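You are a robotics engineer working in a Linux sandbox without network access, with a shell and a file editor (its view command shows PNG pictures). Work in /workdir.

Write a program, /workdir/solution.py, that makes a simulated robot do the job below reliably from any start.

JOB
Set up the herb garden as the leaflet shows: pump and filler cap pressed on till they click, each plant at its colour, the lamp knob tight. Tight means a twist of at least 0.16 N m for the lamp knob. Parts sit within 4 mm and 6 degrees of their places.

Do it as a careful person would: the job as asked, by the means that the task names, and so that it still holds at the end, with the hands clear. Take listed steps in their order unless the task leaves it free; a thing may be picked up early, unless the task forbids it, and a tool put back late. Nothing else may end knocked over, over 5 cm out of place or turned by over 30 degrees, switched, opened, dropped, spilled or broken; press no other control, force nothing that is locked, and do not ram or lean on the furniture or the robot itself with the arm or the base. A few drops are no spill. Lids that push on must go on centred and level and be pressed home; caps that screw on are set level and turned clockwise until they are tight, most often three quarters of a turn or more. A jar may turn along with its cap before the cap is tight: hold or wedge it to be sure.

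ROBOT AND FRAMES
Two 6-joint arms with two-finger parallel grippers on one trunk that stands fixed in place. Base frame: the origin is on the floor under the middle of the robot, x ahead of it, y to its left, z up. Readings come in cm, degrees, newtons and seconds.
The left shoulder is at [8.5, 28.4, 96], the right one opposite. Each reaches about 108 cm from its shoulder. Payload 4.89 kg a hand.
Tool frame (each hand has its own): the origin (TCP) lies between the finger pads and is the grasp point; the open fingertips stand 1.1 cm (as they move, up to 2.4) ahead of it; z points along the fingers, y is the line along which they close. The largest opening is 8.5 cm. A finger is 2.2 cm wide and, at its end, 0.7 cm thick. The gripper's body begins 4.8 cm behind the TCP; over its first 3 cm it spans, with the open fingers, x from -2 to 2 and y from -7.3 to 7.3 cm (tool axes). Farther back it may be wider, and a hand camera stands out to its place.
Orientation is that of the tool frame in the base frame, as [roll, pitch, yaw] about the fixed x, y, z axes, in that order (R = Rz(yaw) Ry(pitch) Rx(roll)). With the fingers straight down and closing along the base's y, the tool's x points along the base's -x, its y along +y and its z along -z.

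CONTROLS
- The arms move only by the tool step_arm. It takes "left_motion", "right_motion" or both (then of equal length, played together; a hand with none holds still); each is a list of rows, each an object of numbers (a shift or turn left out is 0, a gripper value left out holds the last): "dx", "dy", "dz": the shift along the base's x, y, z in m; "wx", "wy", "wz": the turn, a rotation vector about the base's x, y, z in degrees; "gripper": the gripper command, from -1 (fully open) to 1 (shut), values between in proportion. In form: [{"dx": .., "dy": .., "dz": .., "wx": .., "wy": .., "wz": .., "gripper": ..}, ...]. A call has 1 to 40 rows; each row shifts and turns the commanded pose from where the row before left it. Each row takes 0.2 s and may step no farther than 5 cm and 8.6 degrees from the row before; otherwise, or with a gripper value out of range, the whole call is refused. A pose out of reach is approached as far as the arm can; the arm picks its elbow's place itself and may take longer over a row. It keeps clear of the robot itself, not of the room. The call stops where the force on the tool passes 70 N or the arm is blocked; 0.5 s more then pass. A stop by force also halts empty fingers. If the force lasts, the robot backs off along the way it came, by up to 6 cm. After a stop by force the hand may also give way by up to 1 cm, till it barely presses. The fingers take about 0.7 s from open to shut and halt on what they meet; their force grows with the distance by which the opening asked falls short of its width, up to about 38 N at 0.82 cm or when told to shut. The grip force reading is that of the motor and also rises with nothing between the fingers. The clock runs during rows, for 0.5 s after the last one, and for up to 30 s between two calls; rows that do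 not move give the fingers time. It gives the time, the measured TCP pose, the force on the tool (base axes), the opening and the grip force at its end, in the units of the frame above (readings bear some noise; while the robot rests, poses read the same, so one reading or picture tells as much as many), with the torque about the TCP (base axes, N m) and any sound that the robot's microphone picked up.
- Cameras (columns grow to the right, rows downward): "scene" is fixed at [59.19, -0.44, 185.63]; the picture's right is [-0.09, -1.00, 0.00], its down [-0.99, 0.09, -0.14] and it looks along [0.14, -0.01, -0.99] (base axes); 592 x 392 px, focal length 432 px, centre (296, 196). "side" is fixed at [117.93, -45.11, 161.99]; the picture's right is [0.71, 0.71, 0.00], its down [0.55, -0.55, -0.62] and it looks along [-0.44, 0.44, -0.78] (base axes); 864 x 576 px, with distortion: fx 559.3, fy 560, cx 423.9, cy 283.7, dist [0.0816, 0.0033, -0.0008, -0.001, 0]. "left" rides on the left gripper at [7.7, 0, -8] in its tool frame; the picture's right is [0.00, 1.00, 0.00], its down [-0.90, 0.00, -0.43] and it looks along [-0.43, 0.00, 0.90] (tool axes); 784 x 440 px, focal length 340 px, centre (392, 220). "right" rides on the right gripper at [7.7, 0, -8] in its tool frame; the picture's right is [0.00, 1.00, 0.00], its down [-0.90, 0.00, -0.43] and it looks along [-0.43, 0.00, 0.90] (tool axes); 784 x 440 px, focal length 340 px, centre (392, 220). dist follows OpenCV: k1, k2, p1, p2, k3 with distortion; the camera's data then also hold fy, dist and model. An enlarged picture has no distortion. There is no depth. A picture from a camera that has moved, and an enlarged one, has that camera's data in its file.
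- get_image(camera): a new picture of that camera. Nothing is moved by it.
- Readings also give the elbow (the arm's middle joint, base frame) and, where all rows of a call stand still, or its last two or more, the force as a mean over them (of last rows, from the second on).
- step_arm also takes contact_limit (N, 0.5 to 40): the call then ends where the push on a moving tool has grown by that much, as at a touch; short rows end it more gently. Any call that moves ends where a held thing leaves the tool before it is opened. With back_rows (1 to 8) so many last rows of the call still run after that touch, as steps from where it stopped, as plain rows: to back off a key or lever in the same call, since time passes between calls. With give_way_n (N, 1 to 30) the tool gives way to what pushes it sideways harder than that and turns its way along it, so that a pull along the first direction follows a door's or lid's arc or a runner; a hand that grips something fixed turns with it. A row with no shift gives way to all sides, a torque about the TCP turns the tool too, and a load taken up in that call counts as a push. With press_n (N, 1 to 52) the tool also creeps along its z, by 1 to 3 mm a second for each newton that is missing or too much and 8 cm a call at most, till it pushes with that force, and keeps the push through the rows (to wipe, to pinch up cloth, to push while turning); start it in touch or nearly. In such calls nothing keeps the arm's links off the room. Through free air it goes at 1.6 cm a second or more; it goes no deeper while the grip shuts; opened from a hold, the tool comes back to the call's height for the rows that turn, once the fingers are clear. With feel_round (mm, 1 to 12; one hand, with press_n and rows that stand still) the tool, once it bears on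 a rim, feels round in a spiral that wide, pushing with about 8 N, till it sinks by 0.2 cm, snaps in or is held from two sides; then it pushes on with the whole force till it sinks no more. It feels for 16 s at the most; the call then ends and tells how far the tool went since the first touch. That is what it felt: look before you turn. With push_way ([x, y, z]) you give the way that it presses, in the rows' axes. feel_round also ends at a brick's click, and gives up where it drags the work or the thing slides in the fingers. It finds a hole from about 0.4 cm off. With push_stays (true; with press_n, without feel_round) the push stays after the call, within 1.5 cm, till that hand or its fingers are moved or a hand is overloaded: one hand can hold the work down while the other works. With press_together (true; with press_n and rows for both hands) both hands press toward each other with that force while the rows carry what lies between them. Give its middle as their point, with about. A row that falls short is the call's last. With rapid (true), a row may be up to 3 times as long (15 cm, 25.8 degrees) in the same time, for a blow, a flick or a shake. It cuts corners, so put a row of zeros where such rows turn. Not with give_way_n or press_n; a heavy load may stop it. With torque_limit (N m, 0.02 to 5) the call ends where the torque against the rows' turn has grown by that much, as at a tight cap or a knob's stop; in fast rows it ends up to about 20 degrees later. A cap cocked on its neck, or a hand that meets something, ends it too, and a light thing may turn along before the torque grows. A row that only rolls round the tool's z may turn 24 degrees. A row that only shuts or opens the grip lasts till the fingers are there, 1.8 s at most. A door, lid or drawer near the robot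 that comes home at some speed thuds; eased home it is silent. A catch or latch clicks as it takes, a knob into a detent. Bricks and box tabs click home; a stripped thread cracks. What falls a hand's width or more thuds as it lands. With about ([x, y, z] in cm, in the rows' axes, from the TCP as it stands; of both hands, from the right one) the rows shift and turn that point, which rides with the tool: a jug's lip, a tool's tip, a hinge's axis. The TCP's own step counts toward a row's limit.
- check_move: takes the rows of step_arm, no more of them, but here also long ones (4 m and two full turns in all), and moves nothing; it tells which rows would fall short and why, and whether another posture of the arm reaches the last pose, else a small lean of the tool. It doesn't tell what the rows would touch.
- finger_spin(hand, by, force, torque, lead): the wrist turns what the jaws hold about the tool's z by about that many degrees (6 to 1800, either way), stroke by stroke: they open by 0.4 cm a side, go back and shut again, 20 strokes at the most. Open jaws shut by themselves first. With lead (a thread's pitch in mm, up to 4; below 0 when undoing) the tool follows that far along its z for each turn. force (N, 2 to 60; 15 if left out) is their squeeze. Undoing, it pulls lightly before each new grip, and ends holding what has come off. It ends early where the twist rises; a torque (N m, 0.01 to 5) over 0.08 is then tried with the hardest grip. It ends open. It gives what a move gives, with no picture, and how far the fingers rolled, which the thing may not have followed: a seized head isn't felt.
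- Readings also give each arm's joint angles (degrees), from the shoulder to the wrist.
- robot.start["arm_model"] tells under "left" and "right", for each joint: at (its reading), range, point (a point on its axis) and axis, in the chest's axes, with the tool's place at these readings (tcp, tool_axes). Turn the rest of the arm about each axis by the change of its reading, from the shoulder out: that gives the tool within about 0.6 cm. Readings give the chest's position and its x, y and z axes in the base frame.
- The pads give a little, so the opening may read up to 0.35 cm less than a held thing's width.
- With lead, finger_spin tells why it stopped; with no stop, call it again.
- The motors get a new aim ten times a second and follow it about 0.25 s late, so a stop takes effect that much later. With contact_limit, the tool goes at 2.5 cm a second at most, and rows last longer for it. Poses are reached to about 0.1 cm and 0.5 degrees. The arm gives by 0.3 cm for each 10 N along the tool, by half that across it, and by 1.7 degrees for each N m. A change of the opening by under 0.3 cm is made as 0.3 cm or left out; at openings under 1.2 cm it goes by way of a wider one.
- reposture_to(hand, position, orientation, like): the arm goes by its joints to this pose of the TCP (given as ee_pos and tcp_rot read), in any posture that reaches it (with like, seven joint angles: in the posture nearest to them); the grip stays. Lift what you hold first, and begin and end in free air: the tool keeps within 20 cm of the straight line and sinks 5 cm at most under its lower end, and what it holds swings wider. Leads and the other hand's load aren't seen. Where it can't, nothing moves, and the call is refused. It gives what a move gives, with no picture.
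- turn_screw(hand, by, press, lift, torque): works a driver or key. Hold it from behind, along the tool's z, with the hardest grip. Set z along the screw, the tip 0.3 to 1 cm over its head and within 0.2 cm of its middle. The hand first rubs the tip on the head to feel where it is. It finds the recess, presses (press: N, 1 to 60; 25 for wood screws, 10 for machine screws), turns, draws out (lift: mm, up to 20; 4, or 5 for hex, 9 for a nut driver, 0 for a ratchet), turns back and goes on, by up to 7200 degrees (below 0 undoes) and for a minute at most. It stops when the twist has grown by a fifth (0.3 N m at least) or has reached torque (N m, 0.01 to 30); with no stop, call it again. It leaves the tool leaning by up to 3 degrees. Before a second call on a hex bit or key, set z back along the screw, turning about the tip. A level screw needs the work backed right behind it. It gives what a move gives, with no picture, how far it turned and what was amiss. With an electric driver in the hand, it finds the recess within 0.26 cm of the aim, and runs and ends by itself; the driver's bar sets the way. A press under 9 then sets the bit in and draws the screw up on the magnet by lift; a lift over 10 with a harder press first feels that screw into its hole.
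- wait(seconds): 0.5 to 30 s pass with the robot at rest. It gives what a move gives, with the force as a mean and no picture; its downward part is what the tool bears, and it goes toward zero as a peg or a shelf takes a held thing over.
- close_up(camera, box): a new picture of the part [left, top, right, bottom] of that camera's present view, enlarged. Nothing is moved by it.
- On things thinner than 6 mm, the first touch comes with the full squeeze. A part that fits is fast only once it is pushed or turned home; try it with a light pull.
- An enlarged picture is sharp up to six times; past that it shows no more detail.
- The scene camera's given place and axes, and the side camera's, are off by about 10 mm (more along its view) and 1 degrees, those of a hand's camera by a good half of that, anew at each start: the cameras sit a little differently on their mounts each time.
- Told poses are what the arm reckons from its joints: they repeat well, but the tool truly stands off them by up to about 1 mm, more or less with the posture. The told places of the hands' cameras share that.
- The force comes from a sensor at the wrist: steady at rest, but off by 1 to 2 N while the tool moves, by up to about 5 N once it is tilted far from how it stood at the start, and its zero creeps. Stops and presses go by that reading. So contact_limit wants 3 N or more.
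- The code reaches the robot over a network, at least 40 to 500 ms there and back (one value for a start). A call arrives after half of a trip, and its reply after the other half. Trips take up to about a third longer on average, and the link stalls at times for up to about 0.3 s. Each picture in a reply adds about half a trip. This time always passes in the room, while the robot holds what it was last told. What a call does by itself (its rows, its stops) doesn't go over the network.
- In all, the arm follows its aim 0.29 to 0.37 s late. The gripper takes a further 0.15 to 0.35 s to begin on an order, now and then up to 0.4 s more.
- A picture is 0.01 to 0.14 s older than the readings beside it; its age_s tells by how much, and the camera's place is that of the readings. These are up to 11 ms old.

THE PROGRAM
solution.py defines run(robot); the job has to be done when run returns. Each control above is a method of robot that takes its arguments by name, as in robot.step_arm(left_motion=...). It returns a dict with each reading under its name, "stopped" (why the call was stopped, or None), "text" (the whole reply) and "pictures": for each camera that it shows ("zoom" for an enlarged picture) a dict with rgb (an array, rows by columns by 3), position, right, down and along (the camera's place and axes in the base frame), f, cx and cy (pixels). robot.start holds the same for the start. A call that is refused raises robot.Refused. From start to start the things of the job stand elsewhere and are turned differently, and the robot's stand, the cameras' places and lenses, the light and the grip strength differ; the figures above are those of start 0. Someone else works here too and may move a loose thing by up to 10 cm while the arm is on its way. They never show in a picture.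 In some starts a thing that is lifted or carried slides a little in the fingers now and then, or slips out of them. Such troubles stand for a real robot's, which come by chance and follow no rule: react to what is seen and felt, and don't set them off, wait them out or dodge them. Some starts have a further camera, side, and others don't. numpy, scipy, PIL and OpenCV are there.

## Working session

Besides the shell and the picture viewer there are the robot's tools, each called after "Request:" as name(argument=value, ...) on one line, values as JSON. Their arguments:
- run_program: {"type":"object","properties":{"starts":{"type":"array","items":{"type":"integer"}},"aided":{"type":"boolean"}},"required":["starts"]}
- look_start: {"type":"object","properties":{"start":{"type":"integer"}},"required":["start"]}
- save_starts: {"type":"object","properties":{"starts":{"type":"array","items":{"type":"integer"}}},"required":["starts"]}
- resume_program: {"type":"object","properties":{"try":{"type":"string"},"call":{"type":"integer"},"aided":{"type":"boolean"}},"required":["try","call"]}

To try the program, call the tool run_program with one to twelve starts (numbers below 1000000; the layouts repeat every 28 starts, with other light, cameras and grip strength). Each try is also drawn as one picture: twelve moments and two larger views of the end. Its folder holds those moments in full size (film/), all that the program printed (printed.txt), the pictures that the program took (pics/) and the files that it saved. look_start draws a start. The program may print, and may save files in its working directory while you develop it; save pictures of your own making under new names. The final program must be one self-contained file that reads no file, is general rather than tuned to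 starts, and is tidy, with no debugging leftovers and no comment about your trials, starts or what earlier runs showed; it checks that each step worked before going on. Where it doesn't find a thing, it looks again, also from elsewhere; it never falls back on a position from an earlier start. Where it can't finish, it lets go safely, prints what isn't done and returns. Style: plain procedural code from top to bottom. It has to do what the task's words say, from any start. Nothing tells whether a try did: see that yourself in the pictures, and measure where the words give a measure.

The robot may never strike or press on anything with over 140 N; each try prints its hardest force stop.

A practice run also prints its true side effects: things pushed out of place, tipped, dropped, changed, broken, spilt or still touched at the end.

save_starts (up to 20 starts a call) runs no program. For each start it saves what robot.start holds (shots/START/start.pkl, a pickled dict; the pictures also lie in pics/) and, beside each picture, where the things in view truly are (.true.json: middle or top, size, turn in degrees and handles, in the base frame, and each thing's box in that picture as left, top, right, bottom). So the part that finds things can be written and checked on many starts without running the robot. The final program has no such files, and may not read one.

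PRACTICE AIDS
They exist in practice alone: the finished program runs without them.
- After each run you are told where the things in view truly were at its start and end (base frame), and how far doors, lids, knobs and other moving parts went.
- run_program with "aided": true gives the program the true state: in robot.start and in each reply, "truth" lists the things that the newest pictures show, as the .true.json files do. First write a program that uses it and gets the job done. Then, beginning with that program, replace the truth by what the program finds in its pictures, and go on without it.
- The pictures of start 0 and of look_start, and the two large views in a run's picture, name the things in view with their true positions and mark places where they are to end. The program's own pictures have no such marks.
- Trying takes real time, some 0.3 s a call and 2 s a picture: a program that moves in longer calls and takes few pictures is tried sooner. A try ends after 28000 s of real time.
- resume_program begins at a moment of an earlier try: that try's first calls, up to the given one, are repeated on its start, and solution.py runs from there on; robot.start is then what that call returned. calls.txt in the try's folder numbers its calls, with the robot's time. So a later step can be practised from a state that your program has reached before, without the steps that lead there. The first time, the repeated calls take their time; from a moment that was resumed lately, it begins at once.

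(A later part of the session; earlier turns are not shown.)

```bash
cd /workdir && cat src/a_shapes.py src/b_vision.py
```

```text
"""Set up the herb garden in the leaflet's order.

Lengths are in cm, angles in degrees, and a pose is a 4 x 4 matrix in the base frame. Each part has a model of its
shape and colours, with the origin at the middle of its foot. A part is found by sliding that model over a picture
and measured by fitting its outline to the picture's edges.
"""
import itertools

import cv2
import numpy as np
from scipy.optimize import least_squares, linear_sum_assignment
from scipy.spatial.transform import Rotation

X, Y, Z = np.eye(3)


class Trouble(Exception):
    """A step did not go as it should."""


class Lost(Trouble):
    """A part left the fingers, or is not where it should be."""


# ---------------------------------------------------------------- geometry

def frame(position=(0, 0, 0), turn=(0, 0, 0)):
    """The pose at this position, turned by this rotation vector."""
    pose = np.eye(4)
    pose[:3, :3] = Rotation.from_rotvec(np.radians(turn)).as_matrix()
    pose[:3, 3] = position
    return pose


def upright(position, yaw=0.0):
    return frame(position, yaw * Z)


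def shifted(pose, shift):
    return frame(shift) @ pose


def turned(pose, turn, pivot):
    return frame(pivot, turn) @ frame(-np.asarray(pivot)) @ pose


def carry(pose, points):
    return np.asarray(points, float) @ pose[:3, :3].T + pose[:3, 3]


def inverse(pose):
    return np.linalg.inv(pose)


def yaw_of(pose):
    return np.degrees(np.arctan2(pose[1, 0], pose[0, 0]))


def tilt_of(pose):
    return np.degrees(np.arccos(np.clip(pose[2, 2], -1, 1)))


def fallen(pose):
    return bool(tilt_of(pose) > 40)


def difference(start, goal):
    """The shift and the turn that lead from one pose to another."""
    turn = Rotation.from_matrix(goal[:3, :3] @ start[:3, :3].T).as_rotvec()
    return goal[:3, 3] - start[:3, 3], np.degrees(turn)


def distance(pose, other):
    return np.linalg.norm(pose[:3, 3] - other[:3, 3])


def disc(radius, *heights, x=0.0, y=0.0):
    angle = np.radians(np.arange(0, 360, 7.5))
    return np.array([(x + radius * np.cos(a), y + radius * np.sin(a), z) for z in heights for a in angle])


def slab(depth, width, *heights, x=0.0, y=0.0, corner=0.0):
    """The outline of a box with rounded corners."""
    points = []
    for z in heights:
        for quarter, (sx, sy) in enumerate([(1, 1), (-1, 1), (-1, -1), (1, -1)]):
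            for a in np.radians(90 * quarter + np.linspace(0, 90, 5 if corner else 1)):
                points.append((x + sx * (depth / 2 - corner) + corner * np.cos(a),
                               y + sy * (width / 2 - corner) + corner * np.sin(a), z))
    return np.array(points)


# ---------------------------------------------------------------- the parts

TABLE_HEIGHT = 74.0
TANK_TOP, SEAT_TOP, LEDGE = 8.3, 0.8, 7.4
SOCKET_X, SOCKET_FLOOR = 8.7, 4.3
DECK_TOP, NECK_TOP, CAP_FOOT = 0.6, 2.2, 1.0
FLANGE, BASKET_TOP, PLUG_TOP, PLUG_FOOT = 4.0, 4.8, 5.6, 0.4
SHOULDER, TENON_TOP, STUD_TOP = 17.37, 19.0, 20.15
HUB_TOP, KNOB_TOP = 1.8, 1.4
BASKET_RACK_TOP, PLANT_RACK_TOP, BLOCK_TOP, HOLDER_FLOOR = 4.44, 3.44, 3.52, 0.4
RINGS = [((0, -11.5), "orange"), ((3.6, -5.8), "green"), ((-3.6, -5.8), "purple"),
         ((3.6, 5.8), "purple"), ((-3.6, 5.8), "green"), ((0, 11.5), "orange")]
RACK_HOLES = [(x, y) for y in (-6.2, 0, 6.2) for x in (-3.1, 3.1)]

CONTRAST = np.array([(0.33, 0.33, 0.33), (1.2, 0, -1.2), (-0.7, 1.4, -0.7)]).T

# A colour: its ranges of warmth, tint and brightness.
COLOURS = {
    "wood": ((0.13, 0.36), (-0.045, 0.08), (32, 260)),
    "white": ((-0.08, 0.08), (-0.07, 0.07), (88, 400)),
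    "grey": ((-0.07, 0.06), (-0.07, 0.07), (36, 115)),
    "black": ((-0.10, 0.22), (-0.07, 0.06), (-50, 50)),
    "hollow": ((-0.10, 0.25), (-0.07, 0.07), (-50, 92)),
    "blue": ((-1, -0.13), (-0.25, 0.15), (10, 400)),
    "rack": ((-0.12, 0.08), (0.06, 0.28), (10, 120)),
    "green": ((-0.12, 0.2), (0.25, 1), (15, 400)),
    "purple": ((-0.15, 0.13), (-1, -0.14), (15, 400)),
    "orange": ((0.24, 1), (-0.2, -0.01), (40, 400)),
    "soil": ((0.07, 0.24), (-0.09, 0.03), (5, 115)),
    "glass": ((-0.04, 0.145), (-0.02, 0.1), (45, 170)),
    "metal": ((-0.04, 0.17), (-0.05, 0.05), (45, 400)),
}

# A look: convex pieces from the lowest to the highest, each with its colour and with what counts in a picture, its
# area or its edge. After a slash comes what counts once the part has fallen over.
PLUG = [(np.r_[disc(0.74, 0), disc(1.0, 2.8), disc(1.1, PLUG_TOP)], "soil", "area edge")]
LEAF = np.array([(0.1, 0, -0.1), (0.45, 0.28, 0), (0.45, -0.28, 0), (1, 0, 0.1)])
LOOKS = {
    "leaflet": [(np.r_[slab(0, 42, 0.4), slab(0, 42, 10.4, x=5)], "white", "area edge"),
                (np.r_[slab(0, 44, 9.4, x=4.5), slab(0, 44, 28.5, x=14)], None, "")],
    "tank": [(slab(3.4, 3.95, 0, TANK_TOP, x=SOCKET_X), "white", "area"),
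             (slab(14, 30, 0.1, TANK_TOP, corner=0.6), "white", "area edge"),
             (slab(1.47, 2.11, TANK_TOP, x=SOCKET_X), "hollow", "area edge"),
             (disc(2.0, SEAT_TOP), "hollow", "edge")],
    "deck": [(slab(13, 29, DECK_TOP), "grey", "area")]
    + [(disc(2.55, DECK_TOP, x=x, y=y), colour, "area edge") for (x, y), colour in RINGS]
    + [(disc(1.75, DECK_TOP, x=x, y=y), None, "") for (x, y), _ in RINGS]
    + [(disc(1.85, DECK_TOP, NECK_TOP + 0.3), None, "")],
    "basket rack": [(slab(12.35, 18.93, 0, BASKET_RACK_TOP, corner=0.6), "rack", "edge"),
                    (slab(12.35, 18.93, BASKET_RACK_TOP, corner=0.6), "rack", "area")]
    + [(disc(1.9, BASKET_RACK_TOP, BASKET_RACK_TOP + 0.8, x=x, y=y), None, "") for x, y in RACK_HOLES],
    "plant rack": [(slab(12.35, 18.93, 0, PLANT_RACK_TOP, corner=0.6), "rack", "edge"),
                   (slab(12.35, 18.93, PLANT_RACK_TOP, corner=0.6), "rack", "area")]
    + [(disc(1.2, PLANT_RACK_TOP, 6, x=x, y=y), None, "") for x, y in RACK_HOLES],
    "block": [(slab(6.76, 6.76, 0, BLOCK_TOP, corner=0.6), "rack", "area edge"),
              (slab(1.9, 2.3, BLOCK_TOP, STUD_TOP), None, "")],
    "pump": [(np.r_[disc(1.8, 0.05, 3.15), disc(1.6, 3.35)], "black", "area edge"),
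             (disc(0.4, 3.35, 4.33), "blue", "area edge")],
    "cap": [(disc(1.5, 0), "blue", "/edge"), (np.r_[disc(1.83, 0.03, 1.32), disc(1.68, 1.47)], "blue", "area edge")],
    "basket": [(np.r_[disc(1.05, 0), disc(1.5, FLANGE)], "white", "area/area edge"),
               (disc(1.8, FLANGE, BASKET_TOP), "white", "area edge"),
               (disc(1.3, BASKET_TOP), None, "")],
    "seed plug": PLUG,
    "basil": PLUG + [(carry(upright(height * Z, yaw), LEAF * size), "purple", "area")
                     for height, yaw, size in [(7.5, 0, 1.9), (7.5, 180, 1.9), (8.7, 90, 1.65), (8.7, 270, 1.65)]],
    "rosemary": PLUG + [(np.r_[disc(0.8, 6.8), disc(0.6, 10.8)], "green", "/area")],
    "dome": [(np.r_[disc(2.17, 0, 3.1), disc(1.8, 3.7)], "glass", "edge/area edge"),
             (disc(1.9, 3.6), "glass", "area/")],
    "post": [(slab(1.42, 2.0, 0, SHOULDER), "metal", "area edge"), (slab(1.42, 2.0, SHOULDER), "white", "edge"),
             (slab(1.0, 1.4, SHOULDER, TENON_TOP), "grey", "edge"), (slab(1.0, 1.4, TENON_TOP), "white", "edge"),
             (disc(0.3, TENON_TOP + 0.15, STUD_TOP), "metal", "edge")],
    "lamp": [(slab(5.6, 23, 0.2, 1.4, x=-8.7, corner=0.5), "white", "area"),
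             (slab(5, 2.6, 0.2, 1.6, x=-3.9), "white", "area"),
             (slab(3.0, 3.4, 0.1, HUB_TOP - 0.05, corner=0.4), "white", "area"),
             (slab(1.06, 1.46, HUB_TOP), "hollow", "area edge")]
    + [(slab(3.22, 0.2, 1.6, x=-8.7, y=y), "hollow", "edge") for y in np.arange(-9, 9.1, 1.2)],
    "knob": [(disc(1.38, 0.1, KNOB_TOP), "black", "area edge"), (disc(0.32, KNOB_TOP), "black", "edge")],
}
LOOKS["full rack"] = LOOKS["basket rack"] + [(points + (x, y, HOLDER_FLOOR), colour, use)
                                             for x, y in RACK_HOLES for points, colour, use in LOOKS["basket"][1:]]

# The turn after which a thing looks the same again. Things that are not listed are round.
PERIODS = {"leaflet": 180, "tank": 180, "deck": 180, "basket rack": 180, "plant rack": 180, "block": 90, "post": 180,
           "lamp": 360, "basil": 180}
KEYED = ("deck", "post", "lamp")

# How a part that has fallen over may lie: its tilt, its roll, and the height of its origin.
RESTS = {"pump": [(90, 0, 1.8)], "cap": [(180, 0, 1.47), (90, 0, 1.83)], "basket": [(79.4, 0, 1.03), (180, 0, 4.8)],
         "seed plug": [(88, 0, 0.9)], "rosemary": [(88, 0, 0.9)], "basil": [(85, 45, 0.8), (85, 135, 0.8)],
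         "dome": [(180, 0, 3.7), (90, 0, 2.17)], "post": [(90, 0, 0.71), (90, 90, 1.0)], "knob": [(90, 0, 1.38)]}

# The room that a part takes: boxes as middle x, y, half depth, half width, added radius, foot and top.
SOLIDS = {
    "leaflet": [(x + 8, 0, 8, 21, 0, 0, 2 * x + 4) for x in np.arange(0, 14, 2.0)],
    "tank": [(x, 0, 0.4, 15, 0, 0, TANK_TOP) for x in (-6.6, 6.6)]
    + [(0, y, 7, 0.4, 0, 0, TANK_TOP) for y in (-14.6, 14.6)] + [(SOCKET_X, 0, 1.7, 2, 0, 0, TANK_TOP)],
    "deck": [(0, 0, 6.5, 14.5, 0, 0, DECK_TOP), (0, 0, 0, 0, 1.5, 0, NECK_TOP)],
    "basket rack": [(0, 0, 6.2, 9.5, 0, 0, BASKET_RACK_TOP)],
    "plant rack": [(0, 0, 6.2, 9.5, 0, 0, PLANT_RACK_TOP)],
    "block": [(0, 0, 2.8, 2.8, 0.6, 0, BLOCK_TOP)],
    "pump": [(0, 0, 0, 0, 1.8, 0, 3.35), (0, 0, 0, 0, 0.4, 3.35, 4.35)],
    "cap": [(0, 0, 0, 0, 1.83, 0, 1.5)],
    "basket": [(0, 0, 0, 0, 1.4, 0, FLANGE), (0, 0, 0, 0, 1.8, FLANGE, BASKET_TOP)],
    "seed plug": [(0, 0, 0, 0, 1.1, 0, PLUG_TOP)],
    "basil": [(0, 0, 0, 0, 1.1, 0, PLUG_TOP), (0, 0, 0, 0, 1.8, 7.2, 8.8)],
    "rosemary": [(0, 0, 0, 0, 1.1, 0, PLUG_TOP), (0, 0, 0, 0, 0.9, PLUG_TOP, 10.6)],
    "dome": [(0, 0, 0, 0, 2.2, 0, 3.7)],
    "post": [(0, 0, 0.7, 1.0, 0, 0, TENON_TOP), (0, 0, 0, 0, 0.3, TENON_TOP, STUD_TOP)],
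    "lamp": [(-8.7, 0, 2.8, 11.5, 0, 0, 1.6), (-3.7, 0, 2.3, 1.3, 0, 0, 1.6), (0, 0, 1.5, 1.7, 0, 0, HUB_TOP)],
    "knob": [(0, 0, 0, 0, 1.4, 0, KNOB_TOP)],
}

# What is known so far.
now = {}        # the robot and its latest readings
things = {}     # name: pose of each thing that stands somewhere
stands_on = {}  # name: the thing that it stands on or in, unless that is the table
sunk = {}       # name: how far its origin lies under the surface round it
held = {}       # hand: the name of the part that it holds, its width, and its pose in the tool frame (grip)
gains = {}      # camera: factors that even out its colour cast and brightness
mounts = {}     # camera: shift and turn by which it sits off its told place
levels = {}     # hand: by how much it reads heights too high, judged by the table
table = {}      # its front, left and right edge


def kind(name):
    """'basket 3' is a 'basket'."""
    return name.rstrip(" 0123456789")


# ---------------------------------------------------------------- pictures

def project(view, points, mount=None):
    """The pixels at which the view shows these points."""
    mount = mounts.get(view["camera"], np.zeros(6)) if mount is None else mount
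    local = (carry(view["from_base"], points) - mount[:3]) @ frame(turn=mount[3:])[:3, :3].T
    return local[..., :2] / np.maximum(local[..., 2:], 0.5) * view["f"] + view["centre"]


def eye(view):
    return carry(inverse(view["from_base"]), mounts.get(view["camera"], np.zeros(6))[:3])


def fingertip(width):
    """How far the fingertips stand ahead of the TCP at this opening."""
    return np.sqrt(5.715 ** 2 - (width / 2 - 0.6) ** 2) - 3.28


def fill(image, pixels, value=1):
    hull = cv2.convexHull(np.clip(pixels, -8000, 8000).astype(np.float32))
    cv2.fillConvexPoly(image, np.round(hull * 8).astype(np.int32), value, shift=3)


def make_view(camera, shown):
    """A picture, ready for measuring: even colours, the camera's data, and a mask of what the fingers leave free."""
    u, _, v = np.linalg.svd(np.array([shown["right"], shown["down"], shown["along"]], float))
    place = frame(shown["position"] - levels.get(camera, 0) * Z)
    place[:3, :3] = (u @ v).T
    rgb = cv2.GaussianBlur(np.asarray(shown["rgb"], np.float32), (0, 0), 0.7)
    if camera not in gains:
        red, green, blue = rgb.reshape(-1, 3).T + 1
        wood = (red > 1.1 * green) & (red < 1.5 * green) & (green > 1.25 * blue) & (green > 50)
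        gains[camera] = np.array([125, 97, 65]) / np.median(rgb.reshape(-1, 3)[wood], axis=0)
    view = {"camera": camera, "from_base": inverse(place), "f": shown["f"],
            "centre": np.array([shown["cx"], shown["cy"]]) - 0.5,
            "rgb": rgb * gains[camera].astype(np.float32), "free": np.ones(rgb.shape[:2], np.uint8)}
    if camera != "scene":
        half, tip = now[camera + "_width"] / 2, fingertip(now[camera + "_width"])
        margin = 0.12 if camera in mounts else 0.8
        pad = [(half, tip), (half + 0.7, tip), (half + 1.3, tip - 0.7), (half + 1.3, tip - 4), (half, tip - 4)]
        link = [(half + 0.2, tip - 3.9), (half + 3.2, tip - 4.5), (7, -6.5), (0.7, -6.5)]
        for side in (-1, 1):
            for shape, depth in ((pad, 1.1), (link, 1.5)):
                points = [(x, side * (y + dy), z + margin) for y, z in shape for dy in (-margin, margin)
                          for x in (-depth - margin, depth + margin)]
                fill(view["free"], project(view, carry(tool(camera), points)), 0)
    return view


def picture(camera):
    return make_view(camera, now["robot"].get_image(camera=camera)["pictures"][camera])


def outline(name, pose, margin=0.0):
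    """Points all over the surface of a thing's solids."""
    points = []
    for x, y, hx, hy, radius, foot, top in SOLIDS[kind(name)]:
        heights = np.linspace(foot, top + margin, int((top - foot) / 2) + 2)
        rim = disc(radius + margin, 0)[::4] if radius + margin else np.zeros((1, 3))
        for px in np.linspace(x - hx, x + hx, int(np.ceil(hx)) + 1):
            for py in np.linspace(y - hy, y + hy, int(np.ceil(hy)) + 1):
                points += [rim + (px, py, z) for z in heights]
    return carry(pose, np.concatenate(points))


def without(view, names):
    """The view with these known things, and what the hands hold, blanked out."""
    free, in_hand = view["free"].copy(), [(held[hand]["name"], part_pose(hand)) for hand in held]
    for name, pose in [(name, things[name]) for name in names] + in_hand:
        for points, _, _ in LOOKS[kind(name)]:
            fill(free, project(view, carry(pose, points)), 0)
    return {**view, "free": free}


def likeness(rgb, colour):
    """How well each pixel has this colour, from 0 to 1."""
    red, green, blue = np.moveaxis(rgb, -1, 0)
    total = red + green + blue + 15
    values = ((red - blue) / total, (2 * green - red - blue) / total, total / 3 - 5)
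    result = np.ones(total.shape, np.float32)
    for value, (low, high), soft in zip(values, COLOURS[colour], (0.04, 0.04, 14)):
        result *= np.clip(np.minimum(value - low, high - value) / soft + 0.5, 0, 1)
    return result


def pieces(look, pose, floor):
    """The pieces of a look, in the part's frame, as far as they stand above the floor that hides the rest."""
    for points, colour, use in look[::-1] if tilt_of(pose) > 135 else look:
        heights = carry(pose, points)[:, 2]
        if heights.max() > floor + 0.2:
            points = points + np.outer(np.maximum(floor - heights, 0), pose[2, :3])
            yield points, colour, use.split("/")[-fallen(pose)]


def top_view(view, corner, size, per_cm):
    """The picture laid out on a level plane (rows along x, columns along y), and where it is valid."""
    grid = np.mgrid[0:size[0], 0:size[1], 0:1].transpose(1, 2, 3, 0)[:, :, 0] / per_cm + corner
    pixels = project(view, grid).astype(np.float32)
    return (cv2.remap(view["rgb"], pixels, None, cv2.INTER_LINEAR),
            cv2.remap(view["free"], pixels, None, cv2.INTER_NEAREST).astype(np.float32))


def slide(view, look, poses, reach, floor, ground):
    """Slide the look, in each of these poses, over the view. Gives the best score and pose at every shift."""
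    middle, camera = poses[0][:3, 3], eye(view)
    main = next(carry(poses[0], points) for points, _, use in pieces(look, poses[0], floor) if "area" in use)
    level = min(main[:, 2].max(), camera[2] - 4)
    per_cm = float(np.clip(70 / np.ptp(main, axis=0).max(), 3, 8 if max(reach) < 20 else 5))
    drawn = []
    for pose in poses:
        rays = [(carry(pose, points) - camera, colour, use) for points, colour, use in pieces(look, pose, floor)]
        drawn.append([((camera + ray * (level - camera[2]) / np.minimum(ray[:, 2:], -3) - middle)[:, :2] * per_cm,
                       colour, use) for ray, colour, use in rays])
    band = max(2, int(0.8 * per_cm))
    spots = np.concatenate([spots for shapes in drawn for spots, _, use in shapes if "area" in use])
    low = np.floor(spots.min(axis=0)).astype(int) - band - 1
    size = np.ceil(spots.max(axis=0)).astype(int) + band + 2 - low
    steps = np.round(np.array(reach) * per_cm).astype(int)
    rgb, valid = top_view(view, np.r_[middle[:2] + (low - steps) / per_cm, level], size + 2 * steps, per_cm)
    colours = sorted({colour for _, colour, use in drawn[0] if "area" in use})
    masks = {colour: likeness(rgb, colour) * valid for colour in colours + [ground] * bool(ground)}

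    def mean(colour, area):
        area = area.astype(np.float32)
        seen = cv2.matchTemplate(valid, area, cv2.TM_CCORR)
        return cv2.matchTemplate(masks[colour], area, cv2.TM_CCORR) / np.maximum(seen, 0.5 * area.sum() + 1)

    scores = []
    kernel = cv2.getStructuringElement(cv2.MORPH_ELLIPSE, (2 * band + 1, 2 * band + 1))
    for shapes in drawn:
        labels = np.zeros(size, np.uint8)
        for spots, colour, use in shapes:
            fill(labels, (spots - low)[:, ::-1], colours.index(colour) + 1 if "area" in use else 99)
        total, weights = 0.0, 1e-6
        for label, colour in enumerate(colours, 1):
            inside = (labels == label).astype(np.uint8)
            around = (cv2.dilate(inside, kernel) > inside) & (labels < 99)
            weight = inside.sum() ** 0.25
            total, weights = total + weight * (mean(colour, inside) - mean(colour, around)), weights + weight
        score = total / weights
        if ground:
            body = (labels > 0).astype(np.uint8)
            score = score * (0.4 + 0.6 * mean(ground, cv2.dilate(body, kernel) > body))
        scores.append(score)
    return np.max(scores, axis=0), np.argmax(scores, axis=0), steps, per_cm


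def search(view, look, poses, reach, floor=0.0, ground=None, count=1):
    """The places within reach of these poses where the view shows the look best, each as score and pose."""
    scores, best, steps, per_cm = slide(view, look, poses, reach, floor, ground)
    found = []
    for _ in range(count):
        peak = np.unravel_index(np.argmax(scores), scores.shape)
        shift = np.r_[(peak - steps) / per_cm, 0]
        if max(reach) > 2 and np.linalg.norm(shift) > 1:
            found += search(view, look, [shifted(pose, shift) for pose in poses], (2, 2), floor, ground)
        else:
            found.append((float(scores[peak]), shifted(poses[best[peak]], shift)))
        cv2.circle(scores, (int(peak[1]), int(peak[0])), int(3 * per_cm), -1, -1)
    return sorted(found, key=lambda entry: -entry[0])


def nearest_edges(view, pixels, normals, colour, span):
    """How far out along each normal, within the span, a thing of this colour ends, and whether an edge shows there."""
    offsets = np.arange(-span - 2, span + 2.1, 0.5)
    lines = pixels[:, None] + offsets[None, :, None] * normals[:, None]
    rgb = np.mean([cv2.remap(view["rgb"], (lines + aside * normals[:, None, ::-1] * (1, -1)).astype(np.float32), None,
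                             cv2.INTER_LINEAR, borderMode=cv2.BORDER_REPLICATE) for aside in (-1.3, 0, 1.3)], axis=0)
    change = np.linalg.norm((rgb[:, 2:] - rgb[:, :-2]) @ CONTRAST, axis=2)
    before, at, after = change[:, 2:-4], change[:, 3:-3], change[:, 4:-2]
    like = likeness(rgb, colour)
    merit = np.sqrt(at) * (0.15 + 0.25 * like[:, :-8] + np.maximum(like[:, :-8] - like[:, 8:], 0))
    merit *= (at >= before) * (at >= after) * np.exp(-0.5 * (offsets[4:-4] / span) ** 2)
    best = np.arange(len(pixels)), np.argmax(merit, axis=1)
    fine = 0.25 * (before - after)[best] / np.minimum((before - 2 * at + after)[best], -1e-6)
    return offsets[4:-4][best[1]] + np.clip(fine, -0.25, 0.25), (at[best] > 3) & (merit[best] > 0)


def edges(view, look, pose, floor, leeway):
    """Points on the look's outlines, their outward directions in the picture, and the nearest edges that it shows.

    Also gives for each point whether an edge was seen, and the size of a cm in pixels there."""
    shapes = [(points, cv2.convexHull(project(view, carry(pose, points)).astype(np.float32), returnPoints=False)[:, 0],
               colour, use) for points, colour, use in pieces(look, pose, floor)]
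    rims = [project(view, carry(pose, points[hull])).astype(np.float32) for points, hull, _, _ in shapes]
    rows = []
    for index, (points, hull, colour, use) in enumerate(shapes):
        if "edge" not in use or len(hull) < 3:
            continue
        free = view["free"].copy()
        for other, (_, _, other_colour, other_use) in enumerate(shapes):
            if other > index and other_use != "area" or other < index and other_colour == colour and "area" in use:
                fill(free, rims[other], 0)
        sides = np.roll(rims[index], -1, axis=0) - rims[index]
        lengths = np.linalg.norm(sides, axis=1) + 1e-6
        ends = np.cumsum(lengths)
        along = np.linspace(0, ends[-1], int(np.clip(ends[-1] / 4, 12, 160)) * 2 + 1)[1::2]
        k = np.searchsorted(ends, along)
        share = ((ends[k] - along) / lengths[k])[:, None]
        model = points[hull[k]] * share + points[np.roll(hull, -1)[k]] * (1 - share)
        tangent = sides[k] / lengths[k, None]
        normal = tangent[:, ::-1] * (1, -1)
        pixels = project(view, carry(pose, model))
        scale = view["f"] / np.maximum(carry(view["from_base"] @ pose, model)[:, 2], 1)
        span = np.ceil(np.clip(leeway * np.median(scale), 2, 40))
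        offset, seen = nearest_edges(view, pixels, normal, colour, span)
        near = (pixels[:, None] + np.array([-2, 2])[None, :, None] * normal[:, None]).astype(np.float32)
        shown = cv2.remap(free, near, None, cv2.INTER_NEAREST).all(axis=1)
        rows.append(np.c_[model, normal, pixels + offset[:, None] * normal, seen, scale][shown])
    rows = np.concatenate(rows) if rows else np.zeros((0, 9))
    return rows[:, :3], rows[:, 3:5], rows[:, 5:7], rows[:, 7] > 0, rows[:, 8]


def fit(views, look, pose, shifts, turns=(), floor=0.0, leeway=0.5, pivot=None, with_mount=False):
    """Shift and turn the pose, along and about these axes, till the look's outlines lie on the views' edges.

    Gives the pose and the share of the outline that agrees. The camera's mount can be fitted along with it."""
    camera = views[0]["camera"]
    pivot = pose[:3, 3] if pivot is None else pivot
    shifts, turns = np.reshape(shifts, (-1, 3)), np.reshape(turns, (-1, 3))
    values = np.zeros(len(shifts) + len(turns))
    if with_mount:
        values = np.r_[values, mounts.setdefault(camera, np.zeros(6))]
    stiffness = np.r_[np.full(len(shifts), 1.0), np.full(len(values) - len(shifts), 0.1)]

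    def posed(values):
        turn = values[len(shifts):len(shifts) + len(turns)] @ turns
        return shifted(turned(pose, turn, pivot), values[:len(shifts)] @ shifts)

    def misses(values):
        now_at, mount = posed(values), values[-6:] if with_mount else None
        return np.concatenate([np.sum((project(view, carry(now_at, model), mount) - pixels) * normal, axis=1)
                               for view, (model, normal, pixels, _, _) in zip(views, found)])

    for width in np.geomspace(leeway, 0.08, 5):
        found = [edges(view, look, posed(values), floor, width) for view in views]
        seen, scale = (np.concatenate([entry[k] for entry in found]) for k in (3, 4))
        if seen.sum() < 12:
            return pose, 0.0
        values = least_squares(lambda v: np.r_[misses(v)[seen], stiffness * v], values, loss="cauchy", max_nfev=12,
                               f_scale=max(0.5, 0.25 * width * np.median(scale))).x
        if with_mount:
            mounts[camera] = values[-6:]
    return posed(values), float(np.mean(seen & (np.abs(misses(values)) < np.maximum(0.8, 0.04 * scale))))
```

```bash
cd /workdir && cat src/c_motion.py src/d_find.py
```

```text
# ---------------------------------------------------------------- the arms

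SIDES = {"left": 1, "right": -1}
OTHER = {"left": "right", "right": "left"}
UPPER_AND_FOREARM, ARM_OFFSET, WRIST_LINK, HAND_LENGTH = 81.6, 13.4, 10.0, 24.2
CAMERA, CAMERA_AIM = np.array([7.7, 0, -8]), np.array([-0.35, 0, 0.94])
WIDE_OPEN = 8.5


def command(control, **arguments):
    """Call one of the robot's controls, keep its readings and count the clicks that it heard."""
    try:
        reply = getattr(now["robot"], control)(**arguments)
    except now["robot"].Refused as refusal:
        raise Trouble(f"{control} was refused: {refusal}") from refusal
    now.update(reply, clicks=now["clicks"] + ("snap" in str(reply.get("heard"))))
    return reply


def tool(hand):
    pose = frame(now[hand + "_ee_pos"] - levels.get(hand, 0) * Z)
    pose[:3, :3] = Rotation.from_euler("xyz", now[hand + "_tcp_rot"], degrees=True).as_matrix()
    return pose


def pointing(position, yaw, lean):
    """A tool pose whose fingers point down, leaned toward the yaw's direction, with the camera behind them."""
    return upright(position, yaw) @ frame(turn=(180 - lean) * Y)


def heading(pose):
    """The yaw of a tool pose."""
    return np.degrees(np.arctan2(-pose[0, 1], pose[1, 1]))


def backed(pose, length):
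    return pose @ frame(-length * Z)


def viewpoint(point, length, yaw, lean):
    """The tool pose from which the hand's camera sees the point from that far."""
    pose = pointing((0, 0, 0), yaw, lean)
    return shifted(pose, point - carry(pose, CAMERA + length * CAMERA_AIM))


def between(start, goals, stride, swing):
    """Tool poses on straight lines through the goals, a stride and a swing apart at most. The wrist never winds up."""
    poses = [start]
    for goal in goals:
        first, yaw = poses[-1], heading(goal) - heading(poses[-1])
        shift, lean = difference(first, turned(goal, -yaw * Z, goal[:3, 3]))
        count = int(np.ceil(max(np.linalg.norm(shift) / stride, (abs(yaw) + np.linalg.norm(lean)) / swing, 1)))
        for share in np.arange(1, count + 1) / count:
            pose = turned(turned(first, share * lean, first[:3, 3]), share * yaw * Z, first[:3, 3])
            poses.append(shifted(pose, share * shift))
    return poses


def play(hand, rows, **options):
    """Play the rows, and give the last reply."""
    for first in range(0, len(rows), 40):
        reply = command("step_arm", **{hand + "_motion": rows[first:first + 40]}, **options)
        shut = hand in held and now[hand + "_width"] < held[hand]["width"] - 0.45
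        if shut or "left the tool" in str(reply["stopped"]):
            raise Lost("it slipped out of the fingers")
        if reply["stopped"]:
            break
    return reply


def move(hand, goals, stride=4.5, swing=8.0, rest=0, **options):
    """Go through the goals on straight lines, then rest for some rows."""
    poses = between(tool(hand), goals, stride, swing)
    steps = [difference(start, goal) for start, goal in zip(poses, poses[1:])]
    rows = [dict(zip(("dx", "dy", "dz", "wx", "wy", "wz"), np.r_[shift / 100, turn].tolist())) for shift, turn in steps]
    return play(hand, rows + [{}] * rest, **options)


def set_opening(hand, opening):
    command("step_arm", **{hand + "_motion": [{"gripper": float(np.clip(1 - 2 * opening / WIDE_OPEN, -1, 1))}]})


def arm_base(hand):
    return np.add(now["chest position"], now["robot"].start["arm_model"][hand]["point"][0])


def wrist_joints(hand, pose):
    """Where the wrist's last and middle joint and the forearm's end are with the tool in this pose."""
    last = pose[:3, 3] - HAND_LENGTH * pose[:3, 2] - arm_base(hand)
    way = np.arctan2(last[1], last[0]) + SIDES[hand] * np.arcsin(ARM_OFFSET / max(np.hypot(*last[:2]), 20))
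    across = np.array([-np.sin(way), np.cos(way), 0])
    link = np.cross(pose[:3, 2], across)
    middle = last - WRIST_LINK * link / np.linalg.norm(link)
    return arm_base(hand) + np.array([last, middle, middle - across * (last @ across)])


def wall_room(forearm):
    """How much farther the forearm's end may move toward the wall that runs along the table's right side."""
    return forearm[1] - table.get("right", -np.inf) - 3.0


def slack(hand, pose):
    """How far the arm is in this pose from the nearest of its limits: its stretch, the wall, the wrist's turn."""
    forearm = wrist_joints(hand, pose)[2]
    stretch = np.linalg.norm(forearm - arm_base(hand))
    return min(UPPER_AND_FOREARM - stretch, wall_room(forearm), 140 - abs(heading(pose)))


def arm_balls(hand, pose):
    """Balls that fill the wrist and the forearm, in the base frame."""
    last, middle, forearm = wrist_joints(hand, pose)
    centres = np.r_[np.linspace(last, 1.3 * middle - 0.3 * last, 4), np.linspace(middle, forearm, 4),
                    np.linspace(forearm, 0.6 * forearm + 0.4 * arm_base(hand), 8)]
    return np.c_[centres, np.full(len(centres), 4.3)]


def hand_balls(opening):
    """Balls that fill the hand at this opening: x, y, z in the tool frame, and the radius."""
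    half, tip = opening / 2, fingertip(opening)
    one_side = [(x, half + 0.36, tip - 0.36, 0.36) for x in (-0.74, 0, 0.74)]
    one_side += [(x, half + 0.63, tip - z, 0.63) for x in (-0.5, 0.5) for z in (1.2, 2.1, 3.0, 3.9)]
    one_side += [(x, half + 1.1, tip - 4.6, 0.9) for x in (-0.7, 0.7)]
    one_side += [(0, half + 2.5, tip - 5.2, 1.0), (0, half / 2 + 4.5, tip / 2 - 6.4, 1.1), (0, 6.2, -7.8, 1.3),
                 (0, 1, -7, 2.1), (0, 2.5, -8.5, 2.1), (8.2, 1.1, -9.8, 1.8), (8.2, 3.3, -9.8, 1.8)]
    middle = [(-4.3, 0, -10.3, 2.3)] + [(0, 0, z, 4.2) for z in (-12, -16, -20, -24)]
    return np.r_[one_side, np.multiply(one_side, (1, -1, 1, 1)), middle]


def part_balls(name, pose):
    points = outline(name, pose)
    return np.c_[points, np.zeros(len(points))]


def clearance(hand, poses, balls, names, floor=-np.inf):
    """For each pose, the least gap from the balls that ride with it, and from the hand's arm, to those of the things'
    solids that stand above the floor. It is negative where the balls cut into the floor."""
    balls = np.array([np.r_[np.c_[carry(pose, balls[:, :3]), balls[:, 3]], arm_balls(hand, pose) if hand else balls[:0]]
                      for pose in poses])
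    centres, radii = balls[..., :3], balls[..., 3]
    gaps = np.full(centres.shape[:2], 50.0)
    for name in names:
        local = (centres - things[name][:3, 3]) @ things[name][:3, :3]
        for x, y, hx, hy, radius, foot, top in SOLIDS[kind(name)]:
            if things[name][2] @ (x, y, top, 1) > floor + 0.15:
                beyond = np.maximum(np.abs(local - (x, y, (foot + top) / 2)) - (hx, hy, (top - foot) / 2), 0)
                aside = np.maximum(np.hypot(beyond[..., 0], beyond[..., 1]) - radius, 0)
                gaps = np.minimum(gaps, np.hypot(aside, beyond[..., 2]) - 0.01)
    above = (centres[..., 2] - radii).min(axis=1) - floor
    return np.where(above < 0, above, (gaps - radii).min(axis=1))


def raised(hand, pose, height):
    """The pose brought up to this height, and as much off the wall and nearer to the arm's base as that needs."""
    pose = shifted(pose, max(height - pose[2, 3], 0) * Z + max(0.4 - wall_room(wrist_joints(hand, pose)[2]), 0) * Y)
    inward = (arm_base(hand) * (1, 0.6, 1) - pose[:3, 3]) * (1, 1, 0)
    for _ in range(20):
        if slack(hand, pose) < 0.3:
            pose = shifted(pose, inward / np.linalg.norm(inward))
    return pose


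def stride_of(hand):
    return 3.5 if hand in held else 4.5


def route(hand, goal):
    """The lowest way, if any, over the things to the goal that leaves room for the hand and what it holds."""
    start, balls = tool(hand), hand_balls(now[hand + "_width"])
    if hand in held:
        balls = np.r_[balls, part_balls(held[hand]["name"], held[hand]["grip"])]
    ends = np.minimum(clearance(hand, [start, goal], balls, things) - 0.3, 1.0)
    margin = 1.5 if distance(start, goal) > 3 or abs(heading(goal) - heading(start)) > 20 else ends.min()
    for height in min(start[2, 3], goal[2, 3]) + np.arange(0, 40, 1.5):
        across = between(raised(hand, start, height), [raised(hand, goal, height)], stride_of(hand) - 0.1, 7.9)
        across = [raised(hand, pose, 0) for pose in across]
        legs = [(start, across[:1], ends[0]), (across[0], across[1:], margin), (across[-1], [goal], ends[1])]
        if all(clearance(hand, between(first, onward, 1.2, 6), balls, things, TABLE_HEIGHT).min() >= need
               for first, onward, need in legs):
            stops = [pose for before, pose in zip([start] + across, across) if not np.allclose(before, pose)]
            return stops + [shifted(goal, 0.3 * Z), goal]
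    return None


def go_over(hand, goal, rest):
    stops = route(hand, goal)
    if not stops:
        raise Trouble(f"there is no free way for the {hand} arm")
    if move(hand, stops, stride_of(hand), rest=rest)["stopped"] or distance(tool(hand), goal) > 1.0:
        raise Trouble(f"the {hand} arm did not get where it was sent")


def park(hand):
    """Take the hand out of the other one's way and out of the scene camera's view of the table."""
    place = pointing(arm_base(hand) * (1, 0.75, 1) + (37, 0, 8), 0, 0)
    if distance(tool(hand), place) > 1.5:
        go_over(hand, place, 0)


def travel(hand, goal, rest=2):
    """Only one hand works at a time: the other one is parked first."""
    park(OTHER[hand])
    now["hand"] = hand
    go_over(hand, goal, rest)


# ---------------------------------------------------------------- finding things

ON_THE_TABLE = ["deck", "tank", "basket rack", "plant rack", "block", "lamp", "leaflet", "cap", "pump", "knob",
                "dome 1", "dome 2"]
TOPS = {"basket rack": BASKET_RACK_TOP, "plant rack": PLANT_RACK_TOP, "deck": DECK_TOP, "tank": 0.3, "lamp": 1.4}
LEAST_SCORES = {"dome": 0.7, "tank": 0.3, "leaflet": 0.55, "post": np.inf}
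LEAST_SHARES = {"post": 0.55, "basil": np.inf}


def riders(name):
    """All that stands on or in this thing."""
    return [rider for other in stands_on if stands_on[other] == name for rider in [other] + riders(other)]


def carriers(name):
    """The things under this one, from the lowest up, and the thing itself."""
    return (carriers(stands_on[name]) if name in stands_on else []) + [name]


def others_than(name):
    return [other for other in things if name not in carriers(other)]


def relocate(name, pose):
    change = pose @ inverse(things[name])
    for other in [name] + riders(name):
        things[other] = change @ things[other]


def put_on(name, carrier, pose, depth):
    """Note that the thing stands at this pose, so deep in the carrier or, with none, on the table."""
    things[name], stands_on[name], sunk[name] = pose, carrier, depth
    if not carrier:
        del stands_on[name]


def floor_of(name):
    """The height of the surface round the thing."""
    return things[name][2, 3] + sunk.get(name, 0)


def resting(name, spot):
    """The poses in which a part may rest on this spot, upright or fallen over."""
    return [frame(spot + height * Z, tilt * Y) @ frame(turn=roll * Z)
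            for tilt, roll, height in [(0, 0, 0)] + RESTS.get(kind(name), [])]


def middle_of(name, pose):
    return outline(name, pose).mean(axis=0)


def spins(name, pose, limit=180):
    """The pose, turned to all the yaws within the limit that make a difference for this thing."""
    limit = min(limit, 180 if 40 < tilt_of(pose) < 140 else PERIODS.get(kind(name), 0) / 2)
    pivot = middle_of(name, pose) if fallen(pose) else pose[:3, 3]
    return [turned(pose, yaw * Z, pivot) for yaw in np.linspace(-limit, limit, 2 * int(np.ceil(limit / 5)) + 1)]


def ground_of(name):
    return None if name in stands_on or name == "deck" else "wood"


def in_sight(view, name):
    """The share of the thing that lies in the free part of the view."""
    pixels = project(view, outline(name, things[name])).astype(np.float32)
    return cv2.remap(view["free"], pixels[None], None, cv2.INTER_NEAREST).mean()


def view_of(view, name, everything=False):
    """The view without what may hide the thing or be taken for it, or without everything else that is known."""
    def away(other):
        return np.hypot(*(things[other][:3, 3] - eye(view))[:2])

    others = [other for other in things if other not in carriers(name) and things[other][2, 3] + 6 > floor_of(name)]
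    return without(view, [other for other in others if everything or other in riders(name) or away(other) < away(name)])


def locate(view, name, reach=3.5):
    """Look for the thing within reach of where it was. If the view shows it, note its place."""
    look, floor, before, clear = LOOKS[kind(name)], floor_of(name), things[name], view_of(view, name)
    turns = [Z] * (kind(name) in PERIODS and name != "post" or fallen(before))
    if name == "lamp" and name in stands_on:
        turns.append(before[:3, 1])
    pose, share = fit([clear], look, before, [X, Y], turns, floor)
    # The lamp's slots fit about as well one slot aside, so a loose lamp is always searched for by its whole shape.
    loose_lamp = name == "lamp" and name not in stands_on
    if loose_lamp or share < (0.6 if fallen(before) else LEAST_SHARES.get(kind(name), 0.8)):
        poses = spins(name, before, 180 if reach > 5 or kind(name) == "basil" and not fallen(before) else 10)
        score, pose = search(view_of(view, name, reach > 5), look, poses, (reach, reach), floor, ground_of(name))[0]
        pose, share = fit([clear], look, pose, [X, Y], turns, floor)
        if share < (0.7 if score < LEAST_SCORES.get(kind(name), 0.35) else 0.3 * (view["camera"] in mounts)):
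            return False
    relocate(name, pose)
    return True


def look_around(hand):
    """Take a picture and bring up to date the places of the things on the table that it shows well."""
    view = picture(hand)
    for name in list(things):
        if name not in stands_on and name != "leaflet" and not fallen(things[name]):
            if distance(things[name], tool(hand)) < 45 and in_sight(view, name) > 0.8 and not locate(view, name):
                locate(view, name, 13)
    return view


def look_at(hand, point, length, yaw=0):
    """Bring the hand's camera over the point: leaned, turned less or farther off where reach and room demand it."""
    for more, share, lean, turn in itertools.product((0, 8, 16), (1, 0.6, 0.3), range(0, 50, 5), (0, 20, 40)):
        pose = viewpoint(point, length + more, share * yaw + turn * SIDES[hand], lean)
        if slack(hand, pose) > 0.5 and clearance(hand, [pose], hand_balls(now[hand + "_width"]), things)[0] > 2:
            if route(hand, pose):
                return travel(hand, pose)
    raise Trouble(f"the {hand} camera cannot be brought over the place")


def lookouts():
    """Views of the table from one place after another: first the scene camera's, then those of the hands."""
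    for hand in SIDES:
        park(hand)
    yield picture("scene")
    for hand in SIDES:
        for x, y in ((72, 10), (72, 35), (90, 35), (90, 10)):
            look_at(hand, np.array([x, SIDES[hand] * y, TABLE_HEIGHT]), 40)
            yield picture(hand)


def search_table(view, name, rests=1):
    """The place on the table, if any, where the view shows the thing best, in the first so many ways of resting."""
    look = LOOKS["full rack" if name == "basket rack" and name not in things else kind(name)]
    view, found = without(view, others_than(name)), []
    for pose in resting(name, np.array([105 if name == "leaflet" else 90, 0, TABLE_HEIGHT]))[:rests]:
        poses = spins(name, pose, 20 if name == "leaflet" else 180)
        found += search(view, look, poses, (35, 60), TABLE_HEIGHT, None if name == "deck" else "wood", count=3)
    found = [(score, pose) for score, pose in found if pose[0, 3] > table["front"] - 3]
    score, pose = max(found, key=lambda entry: entry[0], default=(0, None))
    return pose if score > min(LEAST_SCORES.get(kind(name), 0.35), 0.7) else None


def find(hand, name, view):
    """Find the thing in this view, or else from farther off and from other sides, or else all over the table."""
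    loose = name not in stands_on and not fallen(things[name])
    if locate(view, name) or loose and locate(view, name, 13):
        return view
    for yaw in (0, 50, -50):
        look_at(hand, middle_of(name, things[name]), 32, yaw)
        view = picture(hand)
        if locate(view, name) or loose and locate(view, name, 15):
            return view
    if kind(name) in RESTS:
        raise Lost("it is not where it was")
    for view in lookouts():
        pose = search_table(view, name)
        if pose is not None:
            look_at(hand, pose[:3, 3], 35)
            relocate(name, shifted(things[name], (pose - things[name])[:3, 3] * (1, 1, 0)))
            view = picture(hand)
            if locate(view, name, 15):
                return view
    raise Trouble(f"the {name} was not found")


def support_at(point):
    """The highest thing on whose top a part may lie at this point, or None for the table."""
    for name in sorted(set(TOPS) & set(things), key=lambda name: -things[name][2, 3] - TOPS[name]):
        local, body = carry(inverse(things[name]), point)[:2], outline(name, np.eye(4))[:, :2]
        if np.all(local > body.min(axis=0)) and np.all(local < body.max(axis=0)):
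            return name
    return None


def refined(views, name, pose):
    """The pose fitted to the views, first as it rests and then freely, each time with how well it then agrees."""
    look, floor, buried = LOOKS[kind(name)], floor_of(name), max(sunk[name], 0)
    things[name] = pose
    views = [view_of(view, name) for view in views]
    for shifts, turns, handicap in (([X, Y], [Z], 0.0), ([X, Y, Z], [X, Y, Z], 0.2)):
        pose, share = fit(views, look, pose, shifts, turns, floor, 0.8, middle_of(name, pose))
        if -1 < outline(name, pose)[:, 2].min() - floor + buried < 1.5 + buried:
            scores = sorted(search(view, look, [pose], (0, 0), floor)[0][0] for view in views)
            # A cap has the same outline either way up, so the rim inside it counts for more.
            bonus = 0.35 * (name == "cap" and tilt_of(pose) > 135)
            yield share + np.mean(scores[1:]) + bonus - handicap, pose


def guesses(views, name, spot, homes):
    """The ways in which a part may lie near the spot, fitted to the views: each a merit, carrier, pose and depth."""
    look, options = LOOKS[kind(name)], [(*home, True) for home in homes]
    for support in {support_at(point) for radius in (0, 5, 10, 15) for point in spot + disc(radius, 0)} - {name}:
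        level = things[support][2, 3] + TOPS[support] if support else TABLE_HEIGHT
        options += [(support, pose, level - pose[2, 3], False) for pose in resting(name, np.r_[spot[:2], level])]
    for carrier, start, depth, at_home in options:
        put_on(name, carrier, shifted(start, (spot - middle_of(name, start)) * (1, 1, 0)), depth)
        floor, poses = floor_of(name), spins(name, things[name])
        found = [entry for view in views
                 for entry in search(view_of(view, name, True), look, poses, (14, 14), floor, count=2)]
        under = [support_at(middle_of(name, pose)) for _, pose in found]
        found = [entry for entry, support in zip(found, under) if support == carrier or at_home and support]
        for rough in [pose for _, pose in sorted(found, key=lambda entry: -entry[0])[:3]] + [start] * at_home:
            yield from ((merit, carrier, pose, floor - pose[2, 3]) for merit, pose in refined(views, name, rough))


def find_fallen(hand, name, spot, homes):
    """Look for a part near the spot: in one of its homes, or on the table or on top of something, any way up."""
    views = []
    for yaw in (-95, 0, 95):
        look_at(hand, spot + 3 * Z, 30, yaw)
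        views.append(look_around(hand))
    merit, *place = max(guesses(views, name, spot, homes), key=lambda entry: entry[0], default=(0, *homes[0]))
    put_on(name, *place)
    now["just found"] = name if merit > 0.95 else None
    return merit > 0.95


def measure_table(view):
    """Find the table's front and its right side roughly. The side is taken a little too near, for the wall's sake."""
    corner = np.array([40, -90, TABLE_HEIGHT])
    rgb, valid = top_view(view, corner, (200, 360), 2)
    wood = cv2.morphologyEx((likeness(rgb, "wood") * valid > 0.5).astype(np.uint8), cv2.MORPH_OPEN, np.ones((5, 5)))
    _, labels, stats, _ = cv2.connectedComponentsWithStats(wood)
    top = labels == 1 + np.argmax(stats[1:, cv2.CC_STAT_AREA])
    rows, columns = top[top.any(axis=1)], top.T[top.any(axis=0)]
    table["front"] = corner[0] + np.percentile(np.argmax(columns, axis=1), 25) / 2
    table["right"] = corner[1] + np.percentile(np.argmax(rows, axis=1), 40) / 2 + 3


def measure_side(view):
    """Measure the table's right side closely, if this view of a hand's camera shows it."""
    corner = np.array([table["front"], table["right"] - 12, TABLE_HEIGHT])
    rgb, valid = top_view(view, corner, (200, 64), 4)
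    wood = likeness(rgb, "wood")[valid.all(axis=1)] > 0.5
    if len(wood) > 20 and wood[:, 0].mean() < 0.5 < wood[:, -1].mean():
        table["right"] = corner[1] + np.argmax(wood.mean(axis=0) > 0.5) / 4


def calibrate(hand):
    """Find how the hand's camera sits on its mount, from views of the deck's rings from several sides."""
    for _ in range(3):
        look_at(hand, things["deck"][:3, 3], 38)
        views = [picture(hand)]
        find(hand, "deck", views[0])
        for yaw, lean, length in [(30, 20, 34), (80, 0, 32), (120, -10, 32), (0, -10, 28), (-40, 0, 30)]:
            pose = viewpoint(things["deck"][:3, 3], length, -SIDES[hand] * yaw, lean)
            if slack(hand, pose) > 0.5 and clearance(hand, [pose], hand_balls(now[hand + "_width"]), things)[0] > 3:
                travel(hand, pose)
                views.append(picture(hand))
        pose, share = fit(views, LOOKS["deck"], things["deck"], [X, Y, Z], [Z], leeway=1.2, with_mount=True)
        if share > 0.9:
            levels[hand] = pose[2, 3] - TABLE_HEIGHT
            things["deck"] = shifted(pose, -levels[hand] * Z)
            return
        del mounts[hand]
    raise Trouble(f"the {hand} camera could not be calibrated")


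def name_plants(hand):
    """Tell the plants in the rack apart by the colour of what grows on their plugs."""
    amounts = np.zeros((len(RACK_HOLES), 2))
    for yaw in (-25, 25):
        look_at(hand, things["plant rack"][:3, 3] + 6 * Z, 28, yaw)
        view = picture(hand)
        find(hand, "plant rack", view)
        for hole, (x, y) in enumerate(RACK_HOLES):
            crown = np.zeros_like(view["free"])
            fill(crown, project(view, carry(things["plant rack"], disc(1.5, 7.5, 9.5, x=x, y=y))))
            amounts[hole] += [likeness(view["rgb"], colour)[crown > 0].mean() for colour in ("purple", "green")]
    amounts = np.sqrt(amounts / amounts.max(axis=0))
    costs = np.c_[-amounts, np.zeros(len(amounts))].repeat(2, axis=1)
    for hole, index in zip(*linear_sum_assignment(costs)):
        name = f"{('basil', 'rosemary', 'seed plug')[index // 2]} {index % 2 + 1}"
        pose = things["plant rack"] @ frame((*RACK_HOLES[hole], HOLDER_FLOOR))
        put_on(name, "plant rack", pose, PLANT_RACK_TOP - HOLDER_FLOOR)
    for name in riders("plant rack"):
        locate(view, name, 1)


def survey():
    """Find all the parts, first roughly with the scene camera, then with the hands' cameras."""
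    for hand in SIDES:
        move(hand, [shifted(tool(hand), max(104 - tool(hand)[2, 3], 0) * Z)])
    for view in lookouts():
        if not table:
            measure_table(view)
        for name in ON_THE_TABLE:
            pose = None if name in things else search_table(view, name)
            if pose is not None:
                things[name] = pose
        if len(things) == len(ON_THE_TABLE):
            break
    else:
        raise Trouble("not found: " + ", ".join(name for name in ON_THE_TABLE if name not in things))
    for number, (x, y) in enumerate(RACK_HOLES, 1):
        pose = things["basket rack"] @ frame((x, y, BASKET_RACK_TOP - FLANGE))
        put_on(f"basket {number}", "basket rack", pose, FLANGE)
    put_on("post", "block", things["block"] @ frame(HOLDER_FLOOR * Z), BLOCK_TOP - HOLDER_FLOOR)
    rough = dict(things)
    for hand in SIDES:
        calibrate(hand)
        for name in ["basket rack"] if hand == "left" else ["lamp", "cap", "tank"]:
            look_at(hand, things[name][:3, 3], 38)
            measure_side(look_around(hand))
        if hand == "left":
            name_plants(hand)
    drift = np.median([things[name][:3, 3] - rough[name][:3, 3] for name in ON_THE_TABLE if name != "leaflet"], axis=0)
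    things["leaflet"] = shifted(things["leaflet"], drift)
    table["front"] += drift[0]
```

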